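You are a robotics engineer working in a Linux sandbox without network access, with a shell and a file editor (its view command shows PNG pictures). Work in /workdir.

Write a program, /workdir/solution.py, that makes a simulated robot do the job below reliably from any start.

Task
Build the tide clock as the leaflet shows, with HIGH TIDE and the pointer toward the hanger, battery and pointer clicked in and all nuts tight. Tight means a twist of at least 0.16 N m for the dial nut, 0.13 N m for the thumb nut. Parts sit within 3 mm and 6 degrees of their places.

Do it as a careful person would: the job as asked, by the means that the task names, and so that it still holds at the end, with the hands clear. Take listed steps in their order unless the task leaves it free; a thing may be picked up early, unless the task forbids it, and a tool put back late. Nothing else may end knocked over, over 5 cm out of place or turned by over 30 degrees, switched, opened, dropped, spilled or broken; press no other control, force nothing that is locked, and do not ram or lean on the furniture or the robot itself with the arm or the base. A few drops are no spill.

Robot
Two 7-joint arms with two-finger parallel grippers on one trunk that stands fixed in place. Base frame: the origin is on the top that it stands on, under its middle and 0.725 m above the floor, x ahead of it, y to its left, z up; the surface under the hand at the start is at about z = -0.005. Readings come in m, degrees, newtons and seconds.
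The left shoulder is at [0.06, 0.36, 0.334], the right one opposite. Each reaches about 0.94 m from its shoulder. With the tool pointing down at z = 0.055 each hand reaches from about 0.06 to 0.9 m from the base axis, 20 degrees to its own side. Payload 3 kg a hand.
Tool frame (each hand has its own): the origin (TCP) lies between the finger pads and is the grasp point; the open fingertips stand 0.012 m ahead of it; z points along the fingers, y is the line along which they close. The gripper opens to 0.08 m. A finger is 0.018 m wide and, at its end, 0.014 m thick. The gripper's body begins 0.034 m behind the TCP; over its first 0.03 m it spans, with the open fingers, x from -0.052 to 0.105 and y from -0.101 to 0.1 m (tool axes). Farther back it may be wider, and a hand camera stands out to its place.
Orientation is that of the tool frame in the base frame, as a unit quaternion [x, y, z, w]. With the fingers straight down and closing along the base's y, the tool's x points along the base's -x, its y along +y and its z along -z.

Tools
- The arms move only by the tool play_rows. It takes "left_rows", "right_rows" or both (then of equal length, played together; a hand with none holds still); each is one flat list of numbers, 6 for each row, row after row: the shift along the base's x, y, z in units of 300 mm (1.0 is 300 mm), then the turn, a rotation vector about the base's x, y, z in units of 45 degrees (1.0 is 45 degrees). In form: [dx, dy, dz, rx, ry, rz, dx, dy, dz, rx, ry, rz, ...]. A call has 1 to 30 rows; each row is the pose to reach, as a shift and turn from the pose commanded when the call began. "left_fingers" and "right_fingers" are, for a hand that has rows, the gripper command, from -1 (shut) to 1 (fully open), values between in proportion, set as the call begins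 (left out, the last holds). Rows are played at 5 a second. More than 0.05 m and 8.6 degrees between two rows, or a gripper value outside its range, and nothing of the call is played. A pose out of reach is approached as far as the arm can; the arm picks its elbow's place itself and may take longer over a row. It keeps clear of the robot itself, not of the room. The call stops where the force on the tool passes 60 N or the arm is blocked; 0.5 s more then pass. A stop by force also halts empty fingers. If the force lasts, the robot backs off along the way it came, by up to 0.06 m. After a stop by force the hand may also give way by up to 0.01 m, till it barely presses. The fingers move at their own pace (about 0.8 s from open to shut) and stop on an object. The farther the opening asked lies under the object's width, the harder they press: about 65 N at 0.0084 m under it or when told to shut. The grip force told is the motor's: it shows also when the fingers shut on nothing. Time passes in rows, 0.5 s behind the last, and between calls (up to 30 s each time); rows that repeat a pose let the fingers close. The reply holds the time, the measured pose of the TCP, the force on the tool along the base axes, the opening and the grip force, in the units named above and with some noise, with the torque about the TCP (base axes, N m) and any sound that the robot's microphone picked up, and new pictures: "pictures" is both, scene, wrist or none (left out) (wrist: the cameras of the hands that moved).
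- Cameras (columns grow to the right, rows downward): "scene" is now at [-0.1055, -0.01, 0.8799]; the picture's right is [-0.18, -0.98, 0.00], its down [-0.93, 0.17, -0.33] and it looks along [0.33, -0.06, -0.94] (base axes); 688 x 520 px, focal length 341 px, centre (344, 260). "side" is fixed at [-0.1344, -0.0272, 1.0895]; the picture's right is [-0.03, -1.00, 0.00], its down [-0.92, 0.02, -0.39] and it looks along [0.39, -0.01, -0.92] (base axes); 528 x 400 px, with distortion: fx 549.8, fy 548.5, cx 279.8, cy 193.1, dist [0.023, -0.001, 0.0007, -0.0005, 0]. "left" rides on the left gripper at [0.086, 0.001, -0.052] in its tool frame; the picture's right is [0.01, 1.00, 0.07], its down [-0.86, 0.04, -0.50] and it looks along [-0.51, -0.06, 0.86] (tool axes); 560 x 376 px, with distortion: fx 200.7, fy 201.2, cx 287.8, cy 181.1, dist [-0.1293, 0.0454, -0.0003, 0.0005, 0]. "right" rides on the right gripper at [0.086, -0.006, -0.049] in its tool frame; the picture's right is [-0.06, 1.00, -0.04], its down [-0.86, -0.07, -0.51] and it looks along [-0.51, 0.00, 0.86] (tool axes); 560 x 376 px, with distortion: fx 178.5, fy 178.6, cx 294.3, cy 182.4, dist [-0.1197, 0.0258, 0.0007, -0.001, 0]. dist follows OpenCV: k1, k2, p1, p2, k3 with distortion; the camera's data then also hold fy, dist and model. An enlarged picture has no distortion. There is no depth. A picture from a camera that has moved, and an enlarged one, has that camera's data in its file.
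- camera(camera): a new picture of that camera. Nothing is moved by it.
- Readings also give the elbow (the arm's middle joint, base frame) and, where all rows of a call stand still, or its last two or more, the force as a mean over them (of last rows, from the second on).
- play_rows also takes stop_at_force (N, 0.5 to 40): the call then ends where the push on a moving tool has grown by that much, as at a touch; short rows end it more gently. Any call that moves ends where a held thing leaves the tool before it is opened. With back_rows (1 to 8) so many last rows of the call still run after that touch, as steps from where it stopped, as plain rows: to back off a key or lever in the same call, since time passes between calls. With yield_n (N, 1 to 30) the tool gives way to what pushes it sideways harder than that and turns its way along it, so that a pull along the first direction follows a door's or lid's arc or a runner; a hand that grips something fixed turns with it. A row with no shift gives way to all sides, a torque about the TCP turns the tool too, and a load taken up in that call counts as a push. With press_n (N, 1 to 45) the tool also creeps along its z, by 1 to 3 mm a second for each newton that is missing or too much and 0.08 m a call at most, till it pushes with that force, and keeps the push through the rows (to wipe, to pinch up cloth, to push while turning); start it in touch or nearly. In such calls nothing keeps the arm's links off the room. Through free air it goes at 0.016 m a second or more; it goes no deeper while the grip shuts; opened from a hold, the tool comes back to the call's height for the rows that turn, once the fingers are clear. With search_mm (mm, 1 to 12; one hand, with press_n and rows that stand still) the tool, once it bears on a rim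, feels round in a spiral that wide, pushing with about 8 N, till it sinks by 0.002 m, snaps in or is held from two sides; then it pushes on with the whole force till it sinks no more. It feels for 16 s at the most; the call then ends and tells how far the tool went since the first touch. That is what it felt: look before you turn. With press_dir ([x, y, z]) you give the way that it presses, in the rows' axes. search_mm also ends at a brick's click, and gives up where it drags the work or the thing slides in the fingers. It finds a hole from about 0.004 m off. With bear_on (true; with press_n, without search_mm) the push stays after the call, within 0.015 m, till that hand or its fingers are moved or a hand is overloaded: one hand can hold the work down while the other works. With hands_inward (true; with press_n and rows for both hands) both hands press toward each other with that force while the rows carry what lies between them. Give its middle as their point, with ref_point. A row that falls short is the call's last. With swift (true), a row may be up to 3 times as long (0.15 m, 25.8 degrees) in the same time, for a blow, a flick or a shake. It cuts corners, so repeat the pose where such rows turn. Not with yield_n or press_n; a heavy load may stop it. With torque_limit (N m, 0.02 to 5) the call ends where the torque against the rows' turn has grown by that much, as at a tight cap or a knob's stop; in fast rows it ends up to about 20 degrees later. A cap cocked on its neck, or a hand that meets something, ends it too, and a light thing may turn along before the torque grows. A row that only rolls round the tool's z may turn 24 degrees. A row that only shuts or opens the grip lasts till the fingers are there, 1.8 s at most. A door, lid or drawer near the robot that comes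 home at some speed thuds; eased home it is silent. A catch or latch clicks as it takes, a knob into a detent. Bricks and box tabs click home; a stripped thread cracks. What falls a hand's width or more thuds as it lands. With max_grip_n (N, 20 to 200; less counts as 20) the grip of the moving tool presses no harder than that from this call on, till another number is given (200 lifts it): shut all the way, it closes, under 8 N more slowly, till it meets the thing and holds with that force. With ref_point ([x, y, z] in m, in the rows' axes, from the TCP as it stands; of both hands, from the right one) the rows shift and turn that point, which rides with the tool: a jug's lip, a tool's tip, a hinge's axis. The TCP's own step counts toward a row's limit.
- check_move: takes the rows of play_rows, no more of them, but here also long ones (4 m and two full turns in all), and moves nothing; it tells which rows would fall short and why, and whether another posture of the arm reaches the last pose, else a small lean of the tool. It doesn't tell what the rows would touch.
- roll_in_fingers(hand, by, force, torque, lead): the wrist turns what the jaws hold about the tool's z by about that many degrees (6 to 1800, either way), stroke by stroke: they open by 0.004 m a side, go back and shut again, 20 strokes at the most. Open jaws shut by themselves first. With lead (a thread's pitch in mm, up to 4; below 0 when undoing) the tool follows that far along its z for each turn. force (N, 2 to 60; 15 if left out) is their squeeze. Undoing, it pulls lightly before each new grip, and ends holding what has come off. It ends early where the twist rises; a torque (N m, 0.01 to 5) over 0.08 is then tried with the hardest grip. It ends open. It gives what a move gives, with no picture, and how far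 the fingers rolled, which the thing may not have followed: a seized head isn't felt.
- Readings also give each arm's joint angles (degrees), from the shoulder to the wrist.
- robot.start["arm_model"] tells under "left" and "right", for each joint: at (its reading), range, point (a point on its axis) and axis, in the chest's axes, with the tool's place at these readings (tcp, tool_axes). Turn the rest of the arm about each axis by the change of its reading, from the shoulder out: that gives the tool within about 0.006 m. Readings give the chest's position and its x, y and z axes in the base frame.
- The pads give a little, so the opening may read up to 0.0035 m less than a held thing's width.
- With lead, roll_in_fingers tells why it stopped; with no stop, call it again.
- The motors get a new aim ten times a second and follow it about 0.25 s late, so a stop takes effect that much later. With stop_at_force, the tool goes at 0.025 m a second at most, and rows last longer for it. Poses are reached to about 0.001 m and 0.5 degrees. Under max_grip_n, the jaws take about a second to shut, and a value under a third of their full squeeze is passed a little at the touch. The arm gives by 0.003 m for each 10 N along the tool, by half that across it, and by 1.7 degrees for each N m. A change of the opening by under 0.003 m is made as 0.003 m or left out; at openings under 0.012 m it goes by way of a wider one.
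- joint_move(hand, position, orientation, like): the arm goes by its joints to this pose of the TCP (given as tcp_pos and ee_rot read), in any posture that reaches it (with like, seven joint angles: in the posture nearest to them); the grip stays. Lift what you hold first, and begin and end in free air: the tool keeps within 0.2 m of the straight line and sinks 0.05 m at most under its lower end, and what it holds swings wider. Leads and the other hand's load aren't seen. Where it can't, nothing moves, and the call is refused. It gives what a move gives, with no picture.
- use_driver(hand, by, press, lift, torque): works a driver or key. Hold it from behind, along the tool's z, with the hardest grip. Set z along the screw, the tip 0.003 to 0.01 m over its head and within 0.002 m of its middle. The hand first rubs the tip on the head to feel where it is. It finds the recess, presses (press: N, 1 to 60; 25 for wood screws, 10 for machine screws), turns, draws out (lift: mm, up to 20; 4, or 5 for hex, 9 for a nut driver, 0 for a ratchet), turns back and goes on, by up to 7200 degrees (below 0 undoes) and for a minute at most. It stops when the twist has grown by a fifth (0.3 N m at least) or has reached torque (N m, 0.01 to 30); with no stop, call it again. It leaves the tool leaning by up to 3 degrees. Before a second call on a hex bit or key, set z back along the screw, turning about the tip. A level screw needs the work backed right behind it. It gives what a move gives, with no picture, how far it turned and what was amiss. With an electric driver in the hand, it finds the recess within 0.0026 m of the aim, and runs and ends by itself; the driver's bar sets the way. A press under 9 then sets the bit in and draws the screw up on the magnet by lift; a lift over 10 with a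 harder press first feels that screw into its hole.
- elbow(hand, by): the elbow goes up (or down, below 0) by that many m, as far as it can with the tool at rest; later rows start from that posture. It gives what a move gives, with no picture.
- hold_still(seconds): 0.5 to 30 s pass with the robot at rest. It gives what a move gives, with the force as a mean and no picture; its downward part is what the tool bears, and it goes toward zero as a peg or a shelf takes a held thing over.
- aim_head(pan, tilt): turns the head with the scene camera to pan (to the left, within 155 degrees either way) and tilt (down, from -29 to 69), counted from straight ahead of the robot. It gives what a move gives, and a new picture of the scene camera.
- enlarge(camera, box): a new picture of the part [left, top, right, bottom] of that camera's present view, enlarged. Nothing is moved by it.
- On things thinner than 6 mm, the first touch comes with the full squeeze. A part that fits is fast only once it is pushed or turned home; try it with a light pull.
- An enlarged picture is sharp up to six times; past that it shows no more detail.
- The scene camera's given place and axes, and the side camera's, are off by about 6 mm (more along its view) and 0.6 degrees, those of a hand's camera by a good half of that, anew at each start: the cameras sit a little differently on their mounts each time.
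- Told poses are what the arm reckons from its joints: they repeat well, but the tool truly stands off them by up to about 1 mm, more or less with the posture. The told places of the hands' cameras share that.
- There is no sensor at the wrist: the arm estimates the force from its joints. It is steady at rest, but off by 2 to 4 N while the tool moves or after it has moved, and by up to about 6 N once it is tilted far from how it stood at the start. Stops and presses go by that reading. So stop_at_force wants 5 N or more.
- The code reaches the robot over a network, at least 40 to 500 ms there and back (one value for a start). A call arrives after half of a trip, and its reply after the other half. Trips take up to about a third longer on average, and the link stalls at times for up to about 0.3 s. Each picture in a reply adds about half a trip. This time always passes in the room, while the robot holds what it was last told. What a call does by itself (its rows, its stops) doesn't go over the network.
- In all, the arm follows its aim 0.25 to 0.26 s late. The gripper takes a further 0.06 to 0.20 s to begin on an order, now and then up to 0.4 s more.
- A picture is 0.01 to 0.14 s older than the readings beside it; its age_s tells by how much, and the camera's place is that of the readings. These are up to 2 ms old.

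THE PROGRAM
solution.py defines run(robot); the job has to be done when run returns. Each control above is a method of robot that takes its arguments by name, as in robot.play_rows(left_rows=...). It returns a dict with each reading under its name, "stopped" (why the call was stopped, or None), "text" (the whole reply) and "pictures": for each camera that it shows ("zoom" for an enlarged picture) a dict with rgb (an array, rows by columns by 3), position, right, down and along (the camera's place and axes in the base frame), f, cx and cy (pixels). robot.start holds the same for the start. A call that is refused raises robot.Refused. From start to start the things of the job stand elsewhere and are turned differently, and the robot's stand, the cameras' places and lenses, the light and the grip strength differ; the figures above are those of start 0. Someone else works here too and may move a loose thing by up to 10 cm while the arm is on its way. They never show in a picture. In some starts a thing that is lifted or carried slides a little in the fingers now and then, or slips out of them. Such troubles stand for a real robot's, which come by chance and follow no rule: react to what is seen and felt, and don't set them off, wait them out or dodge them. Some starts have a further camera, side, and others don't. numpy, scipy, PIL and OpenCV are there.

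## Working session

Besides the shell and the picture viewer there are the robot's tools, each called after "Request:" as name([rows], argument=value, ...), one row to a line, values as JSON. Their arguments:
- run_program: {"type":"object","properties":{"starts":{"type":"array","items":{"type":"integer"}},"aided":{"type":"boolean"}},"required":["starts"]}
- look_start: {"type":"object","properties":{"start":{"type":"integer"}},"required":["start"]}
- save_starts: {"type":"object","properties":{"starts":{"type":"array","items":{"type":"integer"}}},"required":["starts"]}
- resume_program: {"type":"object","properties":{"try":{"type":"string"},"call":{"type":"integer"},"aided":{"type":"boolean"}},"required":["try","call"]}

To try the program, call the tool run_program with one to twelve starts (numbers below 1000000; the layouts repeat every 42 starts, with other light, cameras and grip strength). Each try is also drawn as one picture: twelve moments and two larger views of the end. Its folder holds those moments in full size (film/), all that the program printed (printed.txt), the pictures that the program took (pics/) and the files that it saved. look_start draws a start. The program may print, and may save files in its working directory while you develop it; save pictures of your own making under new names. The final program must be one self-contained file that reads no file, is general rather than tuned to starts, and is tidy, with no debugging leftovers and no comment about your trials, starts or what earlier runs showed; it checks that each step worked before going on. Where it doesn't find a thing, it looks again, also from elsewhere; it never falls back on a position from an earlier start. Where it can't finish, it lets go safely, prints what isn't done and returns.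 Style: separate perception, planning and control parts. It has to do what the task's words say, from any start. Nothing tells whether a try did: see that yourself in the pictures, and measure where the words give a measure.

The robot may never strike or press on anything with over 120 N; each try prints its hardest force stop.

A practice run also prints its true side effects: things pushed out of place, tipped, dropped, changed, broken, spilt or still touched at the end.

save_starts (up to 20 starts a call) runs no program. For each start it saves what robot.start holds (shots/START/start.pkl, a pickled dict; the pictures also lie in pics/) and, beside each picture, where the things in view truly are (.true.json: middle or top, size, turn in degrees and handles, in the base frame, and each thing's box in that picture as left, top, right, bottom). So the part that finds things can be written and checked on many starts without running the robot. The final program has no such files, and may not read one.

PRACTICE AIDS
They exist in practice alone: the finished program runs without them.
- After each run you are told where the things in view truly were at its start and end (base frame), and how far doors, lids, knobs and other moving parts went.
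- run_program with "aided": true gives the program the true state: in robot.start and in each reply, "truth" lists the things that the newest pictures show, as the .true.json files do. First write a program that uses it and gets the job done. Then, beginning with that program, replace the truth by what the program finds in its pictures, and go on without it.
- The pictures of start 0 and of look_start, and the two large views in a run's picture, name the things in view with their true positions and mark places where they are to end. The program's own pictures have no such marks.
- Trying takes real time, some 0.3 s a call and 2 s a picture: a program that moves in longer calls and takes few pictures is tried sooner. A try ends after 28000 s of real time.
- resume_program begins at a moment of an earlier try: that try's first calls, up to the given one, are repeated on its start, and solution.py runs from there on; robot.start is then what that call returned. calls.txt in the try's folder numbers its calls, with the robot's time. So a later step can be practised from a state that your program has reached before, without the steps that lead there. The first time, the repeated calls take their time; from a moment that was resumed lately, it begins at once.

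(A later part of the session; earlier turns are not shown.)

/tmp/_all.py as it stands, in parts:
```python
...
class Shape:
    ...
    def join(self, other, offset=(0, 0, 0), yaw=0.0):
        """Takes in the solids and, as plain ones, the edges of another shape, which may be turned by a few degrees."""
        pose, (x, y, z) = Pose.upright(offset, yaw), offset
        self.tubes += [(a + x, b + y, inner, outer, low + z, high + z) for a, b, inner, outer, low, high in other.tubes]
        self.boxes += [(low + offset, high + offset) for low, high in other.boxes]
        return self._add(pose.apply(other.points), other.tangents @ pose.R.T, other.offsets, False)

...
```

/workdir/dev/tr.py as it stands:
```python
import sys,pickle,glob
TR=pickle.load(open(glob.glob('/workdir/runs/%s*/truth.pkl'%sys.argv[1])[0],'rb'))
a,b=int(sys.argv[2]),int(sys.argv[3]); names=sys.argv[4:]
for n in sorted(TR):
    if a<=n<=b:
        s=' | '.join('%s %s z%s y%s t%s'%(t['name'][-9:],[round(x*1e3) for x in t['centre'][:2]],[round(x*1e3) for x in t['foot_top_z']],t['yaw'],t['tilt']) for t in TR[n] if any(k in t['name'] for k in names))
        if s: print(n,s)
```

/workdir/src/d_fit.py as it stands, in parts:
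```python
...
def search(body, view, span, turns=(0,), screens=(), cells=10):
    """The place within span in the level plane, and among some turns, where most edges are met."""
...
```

Request:
run_program(starts=[2,3,4,5,8,9,11,12], aided=true)

```text
start 2: the program ran to its end; ended at 1061 s after 1031 calls; force stops 0; side effects: none; picture: runs/031_start2/film.png
truly, at the start (base frame, m): wooden clock case middle [0.404, -0.071, 0.024], turned -134.0 degrees; clock movement middle [0.309, 0.097, 0.016], turned -59.0 degrees; tide dial middle [0.352, 0.239, -0.002], turned -94.0 degrees; porthole ring middle [0.431, -0.289, 0.001], turned 33.0 degrees; clock battery middle [0.165, 0.15, -0.001], turned -54.0 degrees; dial nut middle [0.309, -0.362, -0.004], turned -18.0 degrees; clock pointer middle [0.255, -0.187, -0.002], turned -139.0 degrees; thumb nut middle [0.249, 0.019, -0.002], turned -95.0 degrees; thumb nut middle [0.208, -0.102, -0.002], turned -155.0 degrees; leaflet middle [0.643, 0.037, 0.13], turned -82.0 degrees
truly, at the end (base frame, m): wooden clock case middle [0.352, -0.137, 0.024], turned 156.0 degrees; clock movement middle [0.362, -0.115, 0.022], turned 156.0 degrees; tide dial middle [0.361, -0.118, 0.03], turned 157.0 degrees; porthole ring middle [0.36, -0.119, 0.035], turned -24.0 degrees; clock battery middle [0.369, -0.1, 0.017], turned 156.0 degrees; dial nut middle [0.36, -0.118, 0.032], turned 147.0 degrees; clock pointer middle [0.353, -0.134, 0.044], turned 156.0 degrees; thumb nut middle [0.41, -0.164, 0.051], turned -167.0 degrees; thumb nut middle [0.299, -0.09, 0.05], turned 17.0 degrees
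[45] Setback: the movement is no longer under the hand
[333] Setback: the pointer is no longer under the hand
[357] Setback: the pointer is no longer under the hand
[474] Setback: the right hand cannot turn the first thumb nut
[509] Setback: the first thumb nut is not in its place
[760] Setback: the thumb nut is not where it was seen
[782] Setback: the thumb nut is not where it was seen
[903] Setback: the thumb nut is nowhere to be seen
[1025] Setback: the thumb nut is nowhere to be seen
[1031] Not done: second thumb nut

start 3: the program ran to its end; ended at 1043 s after 861 calls; force stops 0; side effects: none; picture: runs/031_start3/film.png
truly, at the start (base frame, m): wooden clock case middle [0.39, 0.033, 0.027], turned -7.0 degrees; clock movement middle [0.1, 0.186, 0.018], turned -112.0 degrees; tide dial middle [0.387, 0.295, -0.001], turned -178.0 degrees; porthole ring middle [0.39, -0.204, 0.003], turned 170.0 degrees; clock battery middle [0.268, 0.244, 0.0], turned -90.0 degrees; dial nut middle [0.163, -0.256, -0.002], turned 17.0 degrees; clock pointer middle [0.325, -0.375, 0.0], turned -162.0 degrees; thumb nut middle [0.218, -0.032, 0.0], turned 66.0 degrees; thumb nut middle [0.235, 0.119, 0.0], turned -59.0 degrees; leaflet middle [0.638, 0.003, 0.12], turned -91.0 degrees
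truly, at the end (base frame, m): wooden clock case middle [0.383, 0.017, 0.027], turned -96.0 degrees; clock movement middle [0.358, 0.019, 0.025], turned -96.0 degrees; tide dial middle [0.363, 0.019, 0.034], turned -95.0 degrees; porthole ring middle [0.361, 0.019, 0.038], turned 83.0 degrees; clock battery middle [0.34, 0.021, 0.019], turned -96.0 degrees; dial nut middle [0.362, 0.019, 0.035], turned -120.0 degrees; clock pointer middle [0.38, 0.017, 0.048], turned -96.0 degrees; thumb nut middle [0.369, 0.091, 0.055], turned -162.0 degrees; thumb nut middle [0.353, -0.053, 0.055], turned -91.0 degrees
[136] Setback: the dial is no longer under the hand
[388] Setback: the pointer is no longer under the hand
[861] The tide clock is built.

start 4: the program ran to its end; ended at 882 s after 825 calls; force stops 0; side effects: none; picture: runs/031_start4/film.png
truly, at the start (base frame, m): wooden clock case middle [0.398, 0.078, 0.03], turned 89.0 degrees; clock movement middle [0.041, 0.113, 0.02], turned 16.0 degrees; tide dial middle [0.366, 0.313, 0.001], turned -157.0 degrees; porthole ring middle [0.532, -0.287, 0.005], turned 163.0 degrees; clock battery middle [0.236, -0.028, 0.002], turned -4.0 degrees; dial nut middle [0.254, -0.295, -0.001], turned -10.0 degrees; clock pointer middle [0.206, 0.261, 0.001], turned -176.0 degrees; thumb nut middle [0.338, -0.051, 0.001], turned -142.0 degrees; thumb nut middle [0.164, 0.038, 0.001], turned 78.0 degrees; leaflet middle [0.608, 0.207, 0.135], turned -81.0 degrees
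truly, at the end (base frame, m): wooden clock case middle [0.395, 0.099, 0.03], turned -30.0 degrees; clock movement middle [0.381, 0.075, 0.027], turned -30.0 degrees; tide dial middle [0.384, 0.079, 0.037], turned -28.0 degrees; porthole ring middle [0.383, 0.079, 0.041], turned 150.0 degrees; clock battery middle [0.372, 0.059, 0.022], turned -30.0 degrees; dial nut middle [0.383, 0.079, 0.038], turned -139.0 degrees; clock pointer middle [0.392, 0.095, 0.051], turned -30.0 degrees; thumb nut middle [0.448, 0.042, 0.059], turned 98.0 degrees; thumb nut middle [0.319, 0.116, 0.059], turned -3.0 degrees
[204] Setback: the dial nut is no longer under the hand
[825] The tide clock is built.

start 5: the program ran to its end; ended at 1084 s after 891 calls; force stops 0; side effects: none; picture: runs/031_start5/film.png
truly, at the start (base frame, m): wooden clock case middle [0.21, 0.044, 0.025], turned 71.0 degrees; clock movement middle [0.164, 0.17, 0.016], turned 72.0 degrees; tide dial middle [0.422, 0.26, -0.001], turned 159.0 degrees; porthole ring middle [0.405, -0.212, 0.002], turned 27.0 degrees; clock battery middle [0.462, -0.081, 0.0], turned 141.0 degrees; dial nut middle [0.21, -0.278, -0.003], turned 88.0 degrees; clock pointer middle [0.273, 0.315, 0.005], turned 2.0 degrees; thumb nut middle [0.401, 0.091, -0.001], turned -126.0 degrees; thumb nut middle [0.348, 0.014, -0.001], turned -13.0 degrees; leaflet middle [0.642, -0.022, 0.119], turned -91.0 degrees
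truly, at the end (base frame, m): wooden clock case middle [0.234, 0.0, 0.025], turned -27.0 degrees; clock movement middle [0.223, -0.021, 0.022], turned -27.0 degrees; tide dial middle [0.225, -0.018, 0.03], turned -28.0 degrees; porthole ring middle [0.225, -0.018, 0.035], turned -27.0 degrees; clock battery middle [0.216, -0.036, 0.017], turned -27.0 degrees; dial nut middle [0.225, -0.018, 0.032], turned -165.0 degrees; clock pointer middle [0.232, -0.003, 0.043], turned -27.0 degrees; thumb nut middle [0.284, -0.048, 0.05], turned -1.0 degrees; thumb nut middle [0.166, 0.012, 0.05], turned 166.0 degrees
[891] The tide clock is built.

start 8: the program ran to its end; ended at 1217 s after 892 calls; force stops 0; side effects: none; picture: runs/031_start8/film.png
truly, at the start (base frame, m): wooden clock case middle [0.369, 0.14, 0.029], turned -71.0 degrees; clock movement middle [0.169, 0.088, 0.02], turned -173.0 degrees; tide dial middle [0.435, 0.384, 0.003], turned 108.0 degrees; porthole ring middle [0.436, -0.09, 0.007], turned -66.0 degrees; clock battery middle [0.432, -0.288, 0.004], turned 118.0 degrees; dial nut middle [0.245, -0.028, 0.002], turned 85.0 degrees; clock pointer middle [0.228, 0.309, 0.01], turned 5.0 degrees; thumb nut middle [0.159, -0.007, 0.004], turned 30.0 degrees; thumb nut middle [0.294, -0.152, 0.004], turned 140.0 degrees; leaflet middle [0.643, 0.127, 0.129], turned -80.0 degrees
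truly, at the end (base frame, m): wooden clock case middle [0.367, 0.139, 0.029], turned -74.0 degrees; clock movement middle [0.344, 0.133, 0.026], turned -74.0 degrees; tide dial middle [0.348, 0.134, 0.035], turned -73.0 degrees; porthole ring middle [0.348, 0.133, 0.039], turned -74.0 degrees; clock battery middle [0.329, 0.129, 0.021], turned -74.0 degrees; dial nut middle [0.348, 0.134, 0.036], turned -167.0 degrees; clock pointer middle [0.363, 0.138, 0.047], turned -74.0 degrees; thumb nut middle [0.33, 0.196, 0.054], turned 122.0 degrees; thumb nut middle [0.366, 0.071, 0.054], turned 120.0 degrees
[46] Setback: the movement is no longer under the hand
[892] The tide clock is built.

start 9: the program ran to its end; ended at 1014 s after 736 calls; force stops 0; side effects: none; picture: runs/031_start9/film.png
truly, at the start (base frame, m): wooden clock case middle [0.38, 0.096, 0.031], turned -82.0 degrees; clock movement middle [0.205, -0.112, 0.022], turned 21.0 degrees; tide dial middle [0.437, -0.127, 0.004], turned 106.0 degrees; porthole ring middle [0.309, 0.371, 0.008], turned 70.0 degrees; clock battery middle [0.138, 0.209, 0.005], turned -114.0 degrees; dial nut middle [0.168, 0.2, 0.003], turned -16.0 degrees; clock pointer middle [0.155, 0.012, 0.005], turned -74.0 degrees; thumb nut middle [0.217, 0.08, 0.005], turned 49.0 degrees; thumb nut middle [0.197, -0.216, 0.005], turned 60.0 degrees; leaflet middle [0.618, 0.136, 0.133], turned -82.0 degrees
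truly, at the end (base frame, m): wooden clock case middle [0.384, 0.094, 0.031], turned -151.0 degrees; clock movement middle [0.372, 0.116, 0.028], turned -151.0 degrees; tide dial middle [0.374, 0.113, 0.037], turned -150.0 degrees; porthole ring middle [0.373, 0.113, 0.042], turned 29.0 degrees; clock battery middle [0.363, 0.131, 0.023], turned -150.0 degrees; dial nut middle [0.374, 0.113, 0.039], turned -98.0 degrees; clock pointer middle [0.382, 0.098, 0.051], turned -151.0 degrees; thumb nut middle [0.434, 0.147, 0.058], turned 79.0 degrees; thumb nut middle [0.313, 0.079, 0.058], turned 40.0 degrees
[736] The tide clock is built.

start 11: the program ran to its end; ended at 1109 s after 942 calls; force stops 0; side effects: none; picture: runs/031_start11/film.png
truly, at the start (base frame, m): wooden clock case middle [0.377, -0.006, 0.026], turned 91.0 degrees; clock movement middle [0.181, 0.13, 0.016], turned 58.0 degrees; tide dial middle [0.391, -0.227, -0.003], turned 88.0 degrees; porthole ring middle [0.492, 0.249, 0.001], turned 8.0 degrees; clock battery middle [0.256, -0.221, -0.002], turned -36.0 degrees; dial nut middle [0.36, -0.505, -0.005], turned 30.0 degrees; clock pointer middle [0.347, 0.177, -0.003], turned -174.0 degrees; thumb nut middle [0.265, -0.391, -0.003], turned 23.0 degrees; thumb nut middle [0.531, -0.356, -0.003], turned -68.0 degrees; leaflet middle [0.65, -0.086, 0.128], turned -91.0 degrees
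truly, at the end (base frame, m): wooden clock case middle [0.389, -0.002, 0.026], turned 28.0 degrees; clock movement middle [0.402, -0.026, 0.023], turned 28.0 degrees; tide dial middle [0.4, -0.022, 0.032], turned 29.0 degrees; porthole ring middle [0.399, -0.022, 0.037], turned -153.0 degrees; clock battery middle [0.41, -0.042, 0.017], turned 28.0 degrees; dial nut middle [0.4, -0.022, 0.034], turned -75.0 degrees; clock pointer middle [0.391, -0.006, 0.047], turned 27.0 degrees; thumb nut middle [0.465, 0.013, 0.054], turned -33.0 degrees; thumb nut middle [0.334, -0.056, 0.054], turned -163.0 degrees
[52] Setback: the right hand did not get through: stopped in row 5 (right hand): the held thing left the tool; the commanded pose is now the measured one
[422] Setback: the right hand did not get through: stopped in row 4 (right hand): the held thing left the tool; the commanded pose is now the measured one
[942] The tide clock is built.

start 12: the program ran to its end; ended at 1431 s after 978 calls; force stops 0; side effects: none; picture: runs/031_start12/film.png
truly, at the start (base frame, m): wooden clock case middle [0.401, 0.068, 0.027], turned -123.0 degrees; clock movement middle [0.207, -0.089, 0.018], turned 54.0 degrees; tide dial middle [0.448, -0.334, 0.0], turned -164.0 degrees; porthole ring middle [0.415, 0.32, 0.003], turned 178.0 degrees; clock battery middle [0.201, 0.198, 0.001], turned -103.0 degrees; dial nut middle [0.182, -0.223, -0.002], turned 108.0 degrees; clock pointer middle [0.263, -0.399, 0.0], turned -147.0 degrees; thumb nut middle [0.457, -0.148, 0.0], turned -17.0 degrees; thumb nut middle [0.276, -0.257, 0.0], turned 126.0 degrees; leaflet middle [0.646, 0.01, 0.134], turned -90.0 degrees
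truly, at the end (base frame, m): wooden clock case middle [0.392, 0.036, 0.027], turned -174.0 degrees; clock movement middle [0.39, 0.06, 0.024], turned -174.0 degrees; tide dial middle [0.391, 0.057, 0.033], turned -173.0 degrees; porthole ring middle [0.39, 0.056, 0.037], turned -174.0 degrees; clock battery middle [0.388, 0.077, 0.019], turned -174.0 degrees; dial nut middle [0.39, 0.056, 0.034], turned -80.0 degrees; clock pointer middle [0.392, 0.039, 0.046], turned -175.0 degrees; thumb nut middle [0.322, 0.05, 0.052], turned 35.0 degrees; thumb nut middle [0.325, -0.073, 0.003], turned 114.0 degrees
[143] Setback: the right hand did not get through: stopped in row 4 (right hand): the held thing left the tool; the commanded pose is now the measured one
[199] Setback: the dial nut is no longer under the hand
[571] Setback: the ring does not go into its place
[645] Setback: the left hand did not get through: stopped in row 4 (left hand): the held thing left the tool; the commanded pose is now the measured one
[856] Setback: the second thumb nut has slipped in the fingers
[894] Setback: the second thumb nut has slipped in the fingers
[931] Setback: the second thumb nut has slipped in the fingers
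[967] Setback: the second thumb nut has slipped in the fingers
[978] Not done: second thumb nut
```

```bash
cd /workdir; python dev/tt.py 031 | sed 's/ first n[-0-9]* \(d[-0-9]* \)\?gauges.*gap/ gap/' | cut -c1-520
```

```text
start11 dial nut 209-338 gap -0.48
    (4.6 n-76 d2 w18.0 T0.13 F2) (-0.2 n-77 d2 w17.2 T0.02 F3) (-0.0 n-84 d1 w17.2 T0.30 F6) (0.1 n-92 d1 w17.2 T0.31 F6) (-1.4 n-99 d1 w17.2 T0.30 F6) (9.2 n-100 d1 w17.2 T0.20 F4) (-0.7 n-104 d1 w17.6 T0.34 F11) (1.5 n-104 d1 w18.4 T0.48 F9) True
start11 thumb nut 548-669 gap -0.15
    (9.3 n-56 w20.0 T-0.13 F3) (9.0 n-57 w20.0 T-0.12 F7) (4.5 n-61 w20.0 T0.06 F18) (-0.3 n-66 w20.8 T0.13 F28) (0.2 n-67 w21.2 T0.11 F26) (-0.6 n-67 w21.6 T0.19 F27) (-0.1 n-67 w20.8 T0.06 F27) (-0.2 n-66 w20.0 T0.17 F24) True
start11 thumb nut 762-891 gap -0.46
    (-0.1 n-164 w20.4 T-0.15 F7) (0.6 n-172 w20.0 T0.00 F8) (0.1 n-180 w20.0 T0.15 F4) (3.7 n174 w20.0 T-0.19 F2) (9.3 n173 w20.0 T0.14 F7) (4.1 n171 w20.4 T0.08 F20) (9.4 n170 w20.4 T0.13 F18) (-0.3 n170 w21.2 T0.40 F28) True
start12 dial nut 235-351 gap -0.26
    (9.9 n112 d1 w15.8 T0.09 F6) (6.5 n109 d1 w15.8 T0.41 F6) (0.5 n101 d1 w15.8 T0.28 F14) (0.2 n93 d0 w15.8 T0.48 F11) True
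start12 thumb nut 682-779 gap 0.03
    (-0.1 n43 w18.9 T-0.07 F5) (0.5 n34 w18.9 T-0.05 F4) (-0.0 n24 w18.9 T-0.13 F4) (0.0 n15 w18.9 T-0.05 F3) (-0.0 n7 w18.6 T0.08 F2) (-0.2 n-2 w18.6 T0.10 F6) (-0.0 n-12 w18.6 T0.00 F6) False
start12 thumb nut 682-818 gap -0.50
    (13.9 n-141 w18.6 T0.04 F9) (9.2 n-142 w18.6 T0.15 F5) (0.0 n-150 w18.6 T0.47 F21) True
start2 dial nut 205-297 gap -0.22
    (9.5 n13 d0 w16.1 T0.11 F5) (3.6 n9 d0 w15.9 T0.15 F5) (-0.1 n9 d0 w15.3 T0.06 F10) (-0.2 n3 d0 w15.1 T0.32 F8) (8.4 n2 d1 w15.1 T0.30 F8) (1.5 n-6 d0 w15.1 T0.46 F11) (4.9 n-11 d0 w15.1 T0.52 F14) True
start2 thumb nut 546-668 gap -0.36
    (10.5 n-121 w18.1 T0.16 F3) (9.7 n-122 w18.1 T0.21 F6) (8.3 n-123 w18.1 T0.40 F20) (-0.4 n-131 w18.1 T0.39 F32) (2.6 n-138 w18.1 T0.42 F28) (9.3 n-138 w18.1 T0.25 F27) True
start3 dial nut 251-335 gap 0.62
    (4.6 n7 d1 w17.8 T0.22 F5) (8.8 n5 d0 w17.8 T0.17 F3) (0.2 n6 d1 w17.5 T0.28 F13) (2.0 n6 d1 w16.7 T0.25 F11) (1.8 n-2 d1 w16.5 T0.28 F10) (-1.4 n-11 d0 w16.5 T0.38 F12) (15.7 n-17 d1 w16.5 T0.47 F10) (-1.5 n-25 d0 w16.5 T0.60 F19) True
start3 thumb nut 503-619 gap -0.28
    (10.1 n10 w20.4 T0.11 F3) (8.0 n7 w20.4 T0.21 F9) (2.8 n1 w20.4 T0.20 F16) (0.1 n-8 w20.4 T0.38 F19) (6.7 n-11 w20.6 T0.23 F19) (0.0 n-13 w21.0 T0.45 F27) (0.0 n-14 w21.0 T0.35 F27) (-0.0 n-15 w20.4 T0.26 F30) True
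start3 thumb nut 714-818 gap -0.01
    (14.3 n-61 w21.0 T-0.15 F2) (7.8 n-62 w21.0 T0.30 F5) (0.2 n-62 w20.6 T0.27 F19) (0.0 n-62 w19.8 T0.42 F17) (3.7 n-66 w19.7 T0.18 F20) (9.4 n-65 w19.7 T0.55 F16) True
start4 dial nut 242-339 gap -0.13
    (9.3 n-92 d1 w17.1 T0.05 F4) (10.3 n-92 d2 w17.1 T0.26 F7) (-0.7 n-102 d2 w17.1 T0.13 F12) (8.8 n-103 d2 w17.1 T0.26 F11) (0.4 n-109 d2 w17.3 T0.33 F19) (8.9 n-109 d2 w17.1 T0.45 F20) True
start4 thumb nut 493-602 gap -0.34
    (14.6 n131 w21.5 T-0.09 F5) (9.2 n131 w21.5 T-0.07 F6) (8.6 n131 w21.5 T0.18 F18) (0.0 n131 w21.0 T0.00 F29) (-0.6 n130 w20.3 T0.22 F25) (5.2 n127 w20.3 T0.15 F25) True
start4 thumb nut 673-784 gap -0.45
    (-0.0 n47 w20.3 T0.30 F3) (1.8 n39 w20.3 T-0.04 F4) (8.8 n39 w20.1 T-0.02 F2) (2.6 n33 w20.1 T0.28 F17) (9.7 n33 w20.1 T0.02 F15) (3.3 n28 w20.3 T0.40 F27) (9.4 n27 w20.3 T0.25 F35) True
start5 dial nut 220-333 gap 0.10
    (10.0 n-139 d-1 w15.8 T0.48 F7) (0.0 n-139 d-1 w15.8 T0.31 F7) (-0.1 n-139 d-1 w15.8 T0.31 F5) (0.0 n-139 d-1 w15.1 T0.15 F4) (2.0 n-139 d-2 w15.1 T0.57 F5) True
start5 thumb nut 459-620 gap -1.02
    (7.4 n30 w18.0 T0.20 F5) (7.3 n29 w18.0 T0.12 F6) (4.8 n25 w18.0 T0.36 F14) (7.0 n24 w18.4 T0.35 F36) True
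start5 thumb nut 682-864 gap 3.28
    (55.2 n-161 w17.6 T0.21 F1) (9.0 n-162 w17.6 T0.26 F3) (-0.1 n-167 w18.0 T0.47 F18) True
start8 dial nut 229-363 gap -0.66
    (-0.2 n-66 d1 w14.8 T0.23 F5) (-0.0 n-70 d1 w14.8 T0.34 F6) (0.0 n-78 d0 w14.8 T0.32 F6) (0.0 n-86 d0 w14.8 T0.67 F7) (-0.0 n-94 d0 w14.8 T0.38 F4) (-0.0 n-94 d0 w15.5 T0.61 F8) (0.0 n-94 d0 w15.8 T0.40 F6) True
start8 thumb nut 504-667 gap -1.10
    (-0.0 n-170 w18.7 T0.23 F4) (0.0 n-172 w18.7 T0.08 F4) (0.0 n-172 w18.4 T-0.04 F3) (-0.0 n-172 w17.6 T0.25 F4) (0.1 n-174 w18.0 T0.35 F6) (-0.0 n-176 w18.7 T0.24 F4) (-0.0 n-178 w18.7 T0.25 F4) True
start8 thumb nut 717-849 gap -0.55
    (0.0 n-164 w18.7 T0.44 F4) (0.0 n-164 w18.7 T0.20 F6) (0.0 n-164 w18.4 T0.09 F4) (0.2 n-164 w17.6 T0.30 F2) (0.0 n-164 w18.4 T0.46 F5) (0.0 n-164 w18.7 T0.29 F7) (-0.0 n-164 w18.7 T0.23 F4) True
start9 dial nut 188-312 gap -0.40
    (6.8 n67 d1 w16.6 T0.07 F0) (6.2 n65 d0 w16.6 T0.12 F4) (0.1 n63 d0 w16.9 T0.01 F10) (-0.0 n63 d0 w16.6 T-0.15 F5) (-0.0 n63 d0 w16.1 T-0.28 F11) (0.0 n59 d0 w15.9 T0.06 F9) (-0.0 n51 d0 w16.1 T0.29 F11) True
start9 thumb nut 454-563 gap 0.11
    (15.0 n-179 w18.7 T-0.01 F8) (8.8 n-180 w18.7 T-0.05 F6) (0.7 n175 w18.7 T0.43 F19) True
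start9 thumb nut 610-702 gap 0.37
    (9.4 n-125 w18.7 T0.19 F1) (10.2 n-125 w18.7 T0.02 F6) (2.6 n-131 w18.7 T0.42 F19) True
```

```bash
cd /workdir && W=160 ./lg 031_start2 455 512 all | grep -v "check\|enlarge\|seen " ; python dev/tr.py 031_start2 462 480 thumb case | uniq -f1 | cut -c1-200
```

```text
456  502   . play_ r 13 [248.8 19.0 81.5] F [-0.5 -1.8 0.6] Tz 0.13 w27.4 
457  505   . play_ r 3 [248.9 17.8 25.3] F [0.3 -2.0 0.4] Tz 0.17 w27.4 
458  505   triangulate thumb nut [248.5 18.3 -7.8] yaw0.0 d [-0.0 0.0 0.4] sc0.55 n170 ERR[-0.5 -0.7 0.2]
458  505   triangulate thumb nut [248.4 18.3 -7.8] yaw0.0 d [-0.1 -0.1 0.0] sc0.71 n90 ERR[-0.6 -0.7 0.2]
459  506   . play_ r 1 [248.6 17.9 25.4] F [0.3 -2.1 0.4] Tz 0.17 w27.4 
460  508   . play_ r 7 [248.7 18.5 10.0] F [-0.5 -1.3 0.6] Tz 0.18 w27.4 
461  509   . play_ r 1 [248.7 18.5 10.0] F [-0.4 -1.2 0.6] Tz 0.18 w19.3 
462  510   . play_ r 4 [248.6 18.4 86.7] F [-0.8 -2.2 -0.7] Tz 0.01 w19.3 
462  510 >> bring_over  first thumb nut  real781
464  512   . play_ r 6 [456.7 -60.3 90.3] F [0.4 -3.4 -1.2] Tz 0.28 w19.3 
465  512   track_clock case [387.7 -58.9 -7.9] yaw-1.5 d [0.1 -0.4 0.4] sc0.50 n495 ERR[-0.3 -0.5 0.1] y161.5
465  512   track_clock case [387.5 -58.6 -8.2] yaw-1.5 d [-0.2 0.1 0.0] sc0.00 n58 ERR[-0.6 -0.2 -0.2] y161.5
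466  512   line_up thumb nut [455.7 -60.7 72.6] yaw-31.5 tilt0.4 d [-0.9 -0.2 0.1] sc0.73 n75 ERR[-0.3 0.3 -0.4]
466  512   line_up case [387.7 -58.7 -8.2] yaw-1.5 d [0.0 -0.0 0.0] sc0.01 n22 ERR[-0.4 -0.3 -0.2] y161.5
466  512 >> lower_into  first thumb nut  real785
467  514   . play_ r 1 [456.8 -59.6 77.8] F [0.4 -2.0 -1.0] Tz 0.39 w19.3 
468  514   line_up thumb nut [455.8 -60.2 60.5] yaw-31.5 tilt0.6 d [-0.0 -0.2 0.4] sc0.81 n75 ERR[-1.2 -1.2 0.5]
468  514   line_up case [387.8 -58.8 -8.2] yaw-1.6 d [0.2 -0.1 0.0] sc0.07 n11 ERR[-0.2 -0.4 -0.2] y161.4
469  515   . play_ r 1 [456.6 -59.8 75.9] F [0.4 -1.8 -0.3] Tz 0.36 w19.3 
470  518   . play_ r 20 [456.4 -60.1 61.8] F [0.5 -0.7 0.7] Tz 0.33 w19.3 stopped in row 17 (right hand): FORCE
471  519   . play_ r 1 [456.4 -60.0 61.7] F [-1.2 -1.8 6.7] Tz 0.34 w19.3 
471  519   landed at 54.08 off [0.6 -0.1 1.1]
471  519 >> run first thumb nut real796
471  519 >> run_down first thumb nut real796
472  520   . play_ r 1 [456.4 -60.1 61.8] F [0.2 -0.9 1.4] Tz 0.33 w19.3 
473  523   . play_ r 9 [457.0 -59.8 62.4] F [0.3 -0.8 0.3] Tz 0.06 w28.3 
474  524   . play_ r 1 [456.9 -59.7 62.3] F [0.3 -0.8 0.4] Tz 0.06 w0.0 
474  524   = run_stroke None gap 1.05
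474  524 PRINT Setback: the right hand cannot turn the first thumb nut
474  524 >> free_hands  real804
475  524   . play_ r 1 [456.9 -59.7 62.3] F [0.3 -0.8 0.4] Tz 0.06 w0.0 
476  526   . play_ r 1 [456.9 -59.7 62.3] F [0.4 -0.9 0.3] Tz 0.05 w22.9 
477  526   . play_ r 2 [457.0 -60.0 101.6] F [0.7 -0.6 0.3] Tz 0.03 w22.9 
477  526 >> survey  real807
479  532   . play_ r 24 [421.3 -326.2 469.1] F [0.4 -2.9 0.4] Tz 0.12 w22.9 
480  533   . elbow r 0 [421.6 -326.0 468.6] F [0.0 -2.7 0.9] Tz 0.14 w22.9 right hand out of reach, approached as far as the arm can: row 1
481  535   . play_ r 4 [400.0 -360.1 529.9] F [0.0 -1.8 -0.2] Tz 0.0 w22.9 
482  540   . joint r 0 [399.9 -359.7 530.4] F [0.0 -1.1 -0.3] Tz 0.03 w22.9 
490  540 >> fit_part first thumb nut  real827
490  540 >> study  case   real827
492  546   . play_ r 11 [389.4 -72.7 179.9] F [0.4 -1.9 0.6] Tz 0.19 w22.9 
493  546   find_again True case [371.6 -64.6 -8.2] yaw-165.9 sc0.62 ERR[-0.5 -0.5 -0.2] y0.1
494  546   track_clock case [371.6 -64.8 -7.6] yaw-166.2 d [0.7 -0.2 0.6] sc0.52 n644 ERR[-0.5 -0.6 0.4] y-0.2
494  546   track_clock case [371.3 -64.7 -8.0] yaw-165.9 d [-0.5 -0.0 0.3] sc0.76 n86 ERR[-0.8 -0.5 0.0] y0.1
495  546 >> study  case   real835
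497  552   . play_ r 13 [360.8 -66.2 180.2] F [2.1 -1.8 1.5] Tz 0.08 w22.9 
498  552   find_again False case [371.4 -64.6 -8.2] yaw-165.9 sc0.62 ERR[-0.7 -0.5 -0.2] y0.1
499  552   find_again True case [371.4 -64.9 -8.2] yaw-165.9 sc0.64 ERR[-0.7 -0.8 -0.2] y0.1
501  556   . play_ r 1 [360.8 -66.2 180.2] F [2.2 -1.8 1.4] Tz 0.08 w22.9 
502  556   find_again True case [371.4 -64.6 -8.2] yaw-165.9 sc0.62 ERR[-0.7 -0.4 -0.2] y0.1
503  556   track_clock case [371.5 -64.7 -7.6] yaw-166.0 d [0.1 -0.1 0.6] sc0.51 n670 ERR[-0.5 -0.5 0.4] y0.0
503  556   track_clock case [371.6 -64.3 -8.2] yaw-166.0 d [0.2 0.1 0.1] sc0.77 n87 ERR[-0.4 -0.2 -0.2] y-0.0
504  556 >> study  case   real851
506  563   . play_ r 20 [390.7 -93.4 179.7] F [-1.0 -1.1 1.4] Tz 0.07 w22.9 
507  563   find_again True case [371.9 -64.6 -8.2] yaw-97.2 sc0.54 ERR[-0.2 -0.5 -0.2] y68.8
508  563   track_clock case [371.8 -64.5 -7.8] yaw-94.9 d [-0.0 0.1 0.4] sc0.40 n623 ERR[-0.2 -0.3 0.2] y71.1
508  563   track_clock case [371.9 -64.6 -8.3] yaw-94.9 d [-0.1 -0.0 -0.0] sc0.05 n49 ERR[-0.2 -0.4 -0.3] y71.1
509  563   inspect case [379.9 -59.9 -8.2] yaw-170.6 d [-0.6 -0.4 0.0] sc0.16 n650 ERR[7.8 4.3 -0.2] y-4.6
509  563   inspect case [373.2 -63.3 -8.2] yaw-81.4 d [0.2 -2.4 0.0] sc0.30 n635 ERR[1.1 0.8 -0.2] y84.6
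509  563   inspect case [372.3 -64.3 -8.2] yaw-11.3 d [-1.6 0.3 0.0] sc0.36 n633 ERR[0.2 -0.2 -0.2] y154.7
509  563   inspect case [394.3 -57.0 -8.2] yaw61.6 d [0.3 0.7 0.0] sc0.14 n649 ERR[22.3 7.1 -0.2] y-132.4
509  563   inspect case [371.6 -64.6 -8.2] yaw-165.9 d [0.3 -0.7 0.0] sc0.51 n645 ERR[-0.5 -0.5 -0.2] y0.1
509  563   inspect case [371.9 -64.6 -8.2] yaw-62.8 d [-0.6 0.8 0.0] sc0.36 n635 ERR[-0.1 -0.5 -0.2] y103.2
509  563   inspect case [371.8 -82.8 -8.2] yaw10.8 d [-0.4 0.4 0.0] sc0.18 n625 ERR[-0.3 -18.7 -0.2] y176.8
509  563   inspect case [371.6 -64.8 -7.6] yaw-166.2 d [0.7 -0.2 0.6] sc0.52 n644 ERR[-0.5 -0.6 0.4] y-0.2
509  563   inspect case [371.3 -64.7 -8.0] yaw-165.9 d [-0.5 -0.0 0.3] sc0.76 n86 ERR[-0.8 -0.5 0.0] y0.1
509  563   inspect thumb nut [306.0 -82.1 44.4] yaw-165.9 d [0.3 -0.1 0.0] sc0.31 n88 ERR[98.0 19.9 52.4]
509  563   inspect case [371.7 -53.5 -8.2] yaw-172.1 d [0.6 -0.2 0.0] sc0.17 n669 ERR[-0.4 10.6 -0.2] y-6.1
509  563   inspect case [372.7 -60.5 -8.2] yaw32.7 d [0.0 -1.4 0.0] sc0.20 n639 ERR[0.6 3.7 -0.2] y-161.3
509  563   inspect case [355.9 -52.3 -8.2] yaw-54.2 d [-0.6 -0.5 0.0] sc0.16 n643 ERR[-16.2 11.8 -0.2] y111.8
509  563   inspect case [379.6 -41.4 -8.2] yaw109.9 d [0.1 0.0 0.0] sc0.11 n642 ERR[7.5 22.8 -0.2] y-84.1
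509  563   inspect case [373.1 -68.3 -8.2] yaw31.7 d [0.9 -0.2 0.0] sc0.23 n640 ERR[1.1 -4.1 -0.2] y-162.3
509  563   inspect case [370.0 -65.9 -8.2] yaw-162.1 d [1.3 0.6 0.0] sc0.28 n668 ERR[-2.0 -1.7 -0.2] y3.9
509  563   inspect case [362.7 -76.6 -8.2] yaw-41.3 d [-0.9 -0.7 0.0] sc0.12 n644 ERR[-9.4 -12.4 -0.2] y124.7
509  563   inspect case [369.2 -51.8 -8.2] yaw-166.7 d [-0.5 1.2 0.0] sc0.20 n668 ERR[-2.8 12.4 -0.2] y-0.7
509  563   inspect case [372.2 -64.8 -8.2] yaw35.5 d [-0.1 -2.7 0.0] sc0.42 n641 ERR[0.2 -0.7 -0.2] y-158.5
509  563   inspect case [366.9 -60.7 -8.2] yaw-43.7 d [1.6 -0.0 0.0] sc0.18 n642 ERR[-5.1 3.5 -0.2] y122.3
509  563   inspect case [370.9 -41.5 -8.2] yaw107.4 d [-0.8 -0.5 0.0] sc0.16 n641 ERR[-1.2 22.7 -0.2] y-86.6
509  563   inspect case [372.1 -65.0 -8.2] yaw32.2 d [0.6 2.9 0.0] sc0.42 n641 ERR[0.1 -0.8 -0.2] y-161.8
509  563   inspect case [371.4 -64.9 -8.2] yaw-165.9 d [3.2 1.8 0.0] sc0.54 n670 ERR[-0.7 -0.8 -0.2] y0.1
509  563   inspect case [367.4 -71.6 -8.2] yaw-45.2 d [0.8 0.3 0.0] sc0.16 n644 ERR[-4.7 -7.4 -0.2] y120.8
509  563   inspect case [371.8 -53.1 -8.2] yaw-172.1 d [0.3 0.1 0.0] sc0.18 n668 ERR[-0.3 11.1 -0.2] y-6.1
509  563   inspect case [372.3 -60.8 -8.2] yaw53.1 d [0.6 -0.8 0.0] sc0.20 n630 ERR[0.2 3.4 -0.2] y-140.9
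509  563   inspect case [369.9 -61.3 -8.2] yaw-17.2 d [1.1 -1.1 0.0] sc0.23 n633 ERR[-2.1 2.9 -0.2] y148.8
509  563   inspect case [372.4 -64.8 -8.2] yaw-4.4 d [-0.7 2.5 0.0] sc0.48 n636 ERR[0.3 -0.6 -0.2] y161.6
509  563   inspect case [371.4 -64.6 -8.2] yaw-165.9 d [-0.6 1.4 0.0] sc0.50 n670 ERR[-0.7 -0.4 -0.2] y0.1
509  563   inspect case [379.2 -69.7 -8.2] yaw90.8 d [-0.4 -0.1 0.0] sc0.16 n631 ERR[7.1 -5.5 -0.2] y-103.2
509  563   inspect case [368.7 -72.1 -8.2] yaw-72.4 d [-0.6 0.3 0.0] sc0.17 n655 ERR[-3.4 -7.9 -0.2] y93.6
509  563   inspect case [371.5 -64.7 -7.6] yaw-166.0 d [0.1 -0.1 0.6] sc0.51 n670 ERR[-0.5 -0.5 0.4] y0.0
509  563   inspect case [371.6 -64.3 -8.2] yaw-166.0 d [0.2 0.1 0.1] sc0.77 n87 ERR[-0.4 -0.2 -0.2] y-0.0
509  563   inspect thumb nut [306.8 -81.6 44.4] yaw-166.0 d [-0.1 -0.1 0.0] sc0.16 n90 ERR[98.8 20.4 52.4]
509  563   inspect case [378.1 -64.0 -8.2] yaw-169.3 d [-0.6 0.9 0.0] sc0.24 n630 ERR[6.0 0.1 -0.2] y-3.3
509  563   inspect case [371.9 -64.6 -8.2] yaw-97.2 d [0.3 -0.3 0.0] sc0.39 n638 ERR[-0.2 -0.5 -0.2] y68.8
509  563   inspect case [381.1 -75.2 -8.2] yaw-14.5 d [0.6 -0.3 0.0] sc0.11 n626 ERR[9.0 -11.1 -0.2] y151.5
509  563   inspect case [390.8 -79.0 -8.2] yaw75.2 d [-0.2 0.6 0.0] sc0.15 n666 ERR[18.8 -14.9 -0.2] y-118.8
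509  563   inspect case [368.9 -65.2 -8.2] yaw-104.4 d [1.7 0.2 0.0] sc0.21 n641 ERR[-3.1 -1.1 -0.2] y61.6
509  563   inspect case [351.7 -78.2 -8.2] yaw-29.7 d [-0.0 -0.6 0.0] sc0.12 n638 ERR[-20.3 -14.0 -0.2] y136.3
509  563   inspect case [368.1 -61.7 -8.2] yaw-177.1 d [0.2 -0.5 0.0] sc0.19 n644 ERR[-3.9 2.5 -0.2] y-11.1
509  563   inspect case [371.8 -64.5 -7.8] yaw-94.9 d [-0.0 0.1 0.4] sc0.40 n623 ERR[-0.2 -0.3 0.2] y71.1
509  563   inspect case [371.9 -64.6 -8.3] yaw-94.9 d [-0.1 -0.0 -0.0] sc0.05 n49 ERR[-0.2 -0.4 -0.3] y71.1
509  563   inspect thumb nut [366.3 -131.7 44.4] yaw-94.9 d [0.0 -0.7 -0.0] sc0.10 n90 ERR[-72.7 -61.7 0.4]
509  563 PRINT Setback: the first thumb nut is not in its place
509  563 >> free_hands  real860
510  566   . play_ r 1 [390.4 -93.0 179.5] F [-0.7 -0.9 1.2] Tz 0.08 w22.9 
511  567   . play_ r 1 [390.4 -93.1 179.5] F [-0.5 -0.9 1.2] Tz 0.08 w22.9 
511  567 >> survey  real862
462 lock case [394, -78] z[-8, 57] y-163.0 t0 | thumb nut [249, 19] z[69, 81] y-95.0 t0 | thumb nut [208, -102] z[-8, 5] y-155.0 t0
464 lock case [394, -78] z[-8, 57] y-163.0 t0 | thumb nut [457, -60] z[73, 85] y-127.0 t0 | thumb nut [208, -102] z[-8, 5] y-155.0 t0
466 lock case [394, -78] z[-8, 57] y-163.0 t0 | thumb nut [456, -61] z[73, 86] y-127.0 t0 | thumb nut [208, -102] z[-8, 5] y-155.0 t0
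467 lock case [394, -78] z[-8, 57] y-163.0 t0 | thumb nut [457, -59] z[60, 73] y-127.0 t0 | thumb nut [208, -102] z[-8, 5] y-155.0 t0
469 lock case [394, -78] z[-8, 57] y-163.0 t0 | thumb nut [457, -59] z[58, 71] y-127.0 t0 | thumb nut [208, -102] z[-8, 5] y-155.0 t0
470 lock case [394, -78] z[-8, 57] y-163.0 t0 | thumb nut [457, -60] z[44, 57] y-127.0 t0 | thumb nut [208, -102] z[-8, 5] y-155.0 t0
473 lock case [377, -84] z[-8, 57] y-166.0 t0 | thumb nut [441, -69] z[44, 57] y-129.0 t0 | thumb nut [208, -102] z[-8, 5] y-155.0 t0
474 lock case [377, -84] z[-8, 57] y-166.0 t0 | thumb nut [440, -69] z[44, 57] y-129.0 t0 | thumb nut [208, -102] z[-8, 5] y-155.0 t0
477 lock case [377, -84] z[-8, 57] y-166.0 t0 | thumb nut [439, -70] z[44, 57] y-129.0 t0 | thumb nut [208, -102] z[-8, 5] y-155.0 t0
```

```bash
cd /workdir && cat > dev/tx.py <<'EOF'
import sys,glob,re,numpy as np
R={}
for d in sorted(sum([glob.glob('/workdir/runs/%s*/'%r) for r in sys.argv[1:]],[])):
    T=[];last=None;name=None
    def flush():
        if len(T)<20: return
        k=next((i for i,t in enumerate(T) if t[0]>4.5),len(T)); base=np.median([t[2] for t in T[:max(k-4,8)]])
        out=[]
        for a,F,t in T:
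            if a>5:
                lv=0 if F<9.5 else 1 if F<(16 if name=='dial' else 23) else 2
                R.setdefault((name,lv),[]).append(t-base); out.append('%d:%.2f'%(F,t-base))
        print(d.split('/')[-2],name,'base %.2f'%base,' '.join(out))
    for l in open(d+'log.txt'):
        m=re.search(r'\[(\S+) (\S+) (\S+)\] F \[\S+ \S+ (\S+)\] Tz (\S+) w(\S+)',l)
        if m: last=[float(x) for x in m.groups()]
        if '>> run ' in l or '>> screw_down' in l: flush(); T=[];name='dial' if 'dial' in l else 'thumb'
        if '= watch_turning' in l and 'None' not in l: T.append((float(l.split()[-1]),last[3],last[4]))
    flush()
for k in sorted(R): print(k,len(R[k]),'mean %.3f sd %.3f'%(np.mean(R[k]),np.std(R[k])))
EOF
python dev/tx.py 030 031 | grep -v " dial base"; W=130 ./lg 031_start4 575 603 all | grep "play_\|= watch"; python dev/tr.py 031_start4 575 603 thumb case | uniq -f1 | cut -c1-200
```

```text
030_start2 thumb base 0.06 6:0.10
030_start3 thumb base 0.06 4:-0.04 3:0.11 36:0.53 0:0.18
030_start8 thumb base 0.03 
031_start11 thumb base -0.16 3:0.03 7:0.04
031_start11 thumb base -0.17 7:0.31 18:0.30
031_start12 thumb base -0.01 9:0.05 5:0.16
031_start2 thumb base 0.06 3:0.10 6:0.15 20:0.34 27:0.19
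031_start3 thumb base 0.04 3:0.07 9:0.17 19:0.19
031_start3 thumb base 0.10 2:-0.25 5:0.20 16:0.45
031_start4 thumb base 0.00 5:-0.09 6:-0.07 18:0.18 25:0.15
031_start4 thumb base 0.00 2:-0.02 15:0.02 35:0.25
031_start5 thumb base 0.06 5:0.14 6:0.06 36:0.29
031_start5 thumb base 0.01 1:0.20 3:0.25
031_start8 thumb base 0.02 
031_start8 thumb base 0.07 
031_start9 thumb base -0.18 8:0.17 6:0.13
031_start9 thumb base -0.22 1:0.41 6:0.24
('dial', 0) 28 mean 0.209 sd 0.137
('dial', 1) 2 mean 0.338 sd 0.072
('dial', 2) 1 mean 0.455 sd 0.000
('thumb', 0) 25 mean 0.110 sd 0.135
('thumb', 1) 7 mean 0.219 sd 0.144
('thumb', 2) 5 mean 0.282 sd 0.133
575  654   . play_ r 1 [468.5 131.9 70.2] F [-2.2 -2.1 5.7] Tz 0.0 w21.5 
576  654   = watch_turning 0.18
577  655   . play_ r 1 [468.5 131.9 70.2] F [-2.7 -2.1 4.5] Tz -0.08 w21.5 
578  655   = watch_turning 0.01
579  656   . play_ r 1 [468.5 131.9 70.2] F [-3.8 -3.5 5.2] Tz 0.0 w21.5 
580  656   = watch_turning 0.09
581  657   . play_ r 1 [468.5 131.9 70.1] F [-1.1 -4.0 6.6] Tz 0.02 w21.5 
582  657   = watch_turning 0.06
583  658   . play_ r 1 [468.5 131.9 70.1] F [-2.1 -3.6 4.7] Tz 0.07 w21.5 
584  658   = watch_turning 0.04
585  659   . play_ r 1 [468.7 131.8 70.1] F [-2.6 -2.3 4.1] Tz 0.02 w21.5 
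586  659   = watch_turning 0.14
587  660   . play_ r 1 [468.7 131.8 70.0] F [-3.0 -2.9 5.3] Tz -0.07 w21.5 
588  660   = watch_turning 0.08
589  661   . play_ r 1 [468.7 131.8 70.0] F [-3.7 -2.0 4.2] Tz -0.02 w21.5 
590  661   = watch_turning -0.12
591  662   . play_ r 1 [468.7 131.8 70.0] F [-2.6 -3.1 5.1] Tz -0.09 w21.5 
592  662   = watch_turning -0.02
593  663   . play_ r 1 [468.7 131.8 69.9] F [-2.5 -2.0 5.2] Tz -0.09 w21.5 
594  663   = watch_turning 0.03
595  664   . play_ r 1 [468.9 131.8 69.9] F [-2.1 -2.9 5.0] Tz 0.07 w21.5 
596  664   = watch_turning 0.26
597  665   . play_ r 1 [469.0 131.8 69.9] F [-1.9 -2.3 5.8] Tz 0.05 w21.5 
598  665   = watch_turning 0.06
599  666   . play_ r 1 [469.0 131.5 69.9] F [0.7 -1.4 2.5] Tz 0.11 w21.5 
600  666   = watch_turning 4.24
601  667   . play_ r 1 [469.1 131.2 70.1] F [-0.8 -3.0 5.7] Tz -0.09 w21.5 
602  667   = watch_turning 14.64
603  668   . play_ r 1 [468.7 131.2 70.1] F [-1.3 -3.9 6.4] Tz -0.07 w21.5 
575 lock case [402, 90] z[-6, 66] y49.0 t0 | thumb nut [468, 132] z[52, 66] y-4.0 t0 | thumb nut [164, 38] z[-6, 8] y78.0 t0
577 lock case [402, 90] z[-6, 66] y49.0 t0 | thumb nut [468, 132] z[52, 66] y-19.0 t0 | thumb nut [164, 38] z[-6, 8] y78.0 t0
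579 lock case [402, 91] z[-6, 66] y49.0 t0 | thumb nut [468, 132] z[52, 66] y-34.0 t0 | thumb nut [164, 38] z[-6, 8] y78.0 t0
581 lock case [402, 91] z[-6, 66] y49.0 t0 | thumb nut [468, 132] z[52, 66] y-49.0 t0 | thumb nut [164, 38] z[-6, 8] y78.0 t0
583 lock case [402, 91] z[-6, 66] y49.0 t0 | thumb nut [468, 132] z[52, 66] y-64.0 t0 | thumb nut [164, 38] z[-6, 8] y78.0 t0
585 lock case [403, 91] z[-6, 66] y49.0 t0 | thumb nut [468, 132] z[52, 66] y-79.0 t0 | thumb nut [164, 38] z[-6, 8] y78.0 t0
587 lock case [403, 91] z[-6, 66] y49.0 t0 | thumb nut [468, 132] z[52, 66] y-94.0 t0 | thumb nut [164, 38] z[-6, 8] y78.0 t0
589 lock case [403, 91] z[-6, 66] y49.0 t0 | thumb nut [468, 132] z[52, 66] y-109.0 t0 | thumb nut [164, 38] z[-6, 8] y78.0 t0
591 lock case [403, 91] z[-6, 66] y49.0 t0 | thumb nut [468, 132] z[52, 66] y-124.0 t0 | thumb nut [164, 38] z[-6, 8] y78.0 t0
593 lock case [403, 91] z[-6, 66] y49.0 t0 | thumb nut [468, 132] z[52, 66] y-139.0 t0 | thumb nut [164, 38] z[-6, 8] y78.0 t0
595 lock case [403, 91] z[-6, 66] y49.0 t0 | thumb nut [469, 132] z[52, 66] y-154.0 t0 | thumb nut [164, 38] z[-6, 8] y78.0 t0
597 lock case [403, 91] z[-6, 66] y49.0 t0 | thumb nut [469, 132] z[52, 66] y-169.0 t0 | thumb nut [164, 38] z[-6, 8] y78.0 t0
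599 lock case [400, 95] z[-6, 66] y45.0 t0 | thumb nut [469, 132] z[52, 66] y176.0 t0 | thumb nut [164, 38] z[-6, 8] y78.0 t0
601 lock case [393, 114] z[-6, 66] y30.0 t0 | thumb nut [469, 132] z[52, 66] y161.0 t0 | thumb nut [164, 38] z[-6, 8] y78.0 t0
603 lock case [391, 126] z[-6, 66] y21.0 t0 | thumb nut [468, 132] z[52, 66] y152.0 t0 | thumb nut [164, 38] z[-6, 8] y78.0 t0
```

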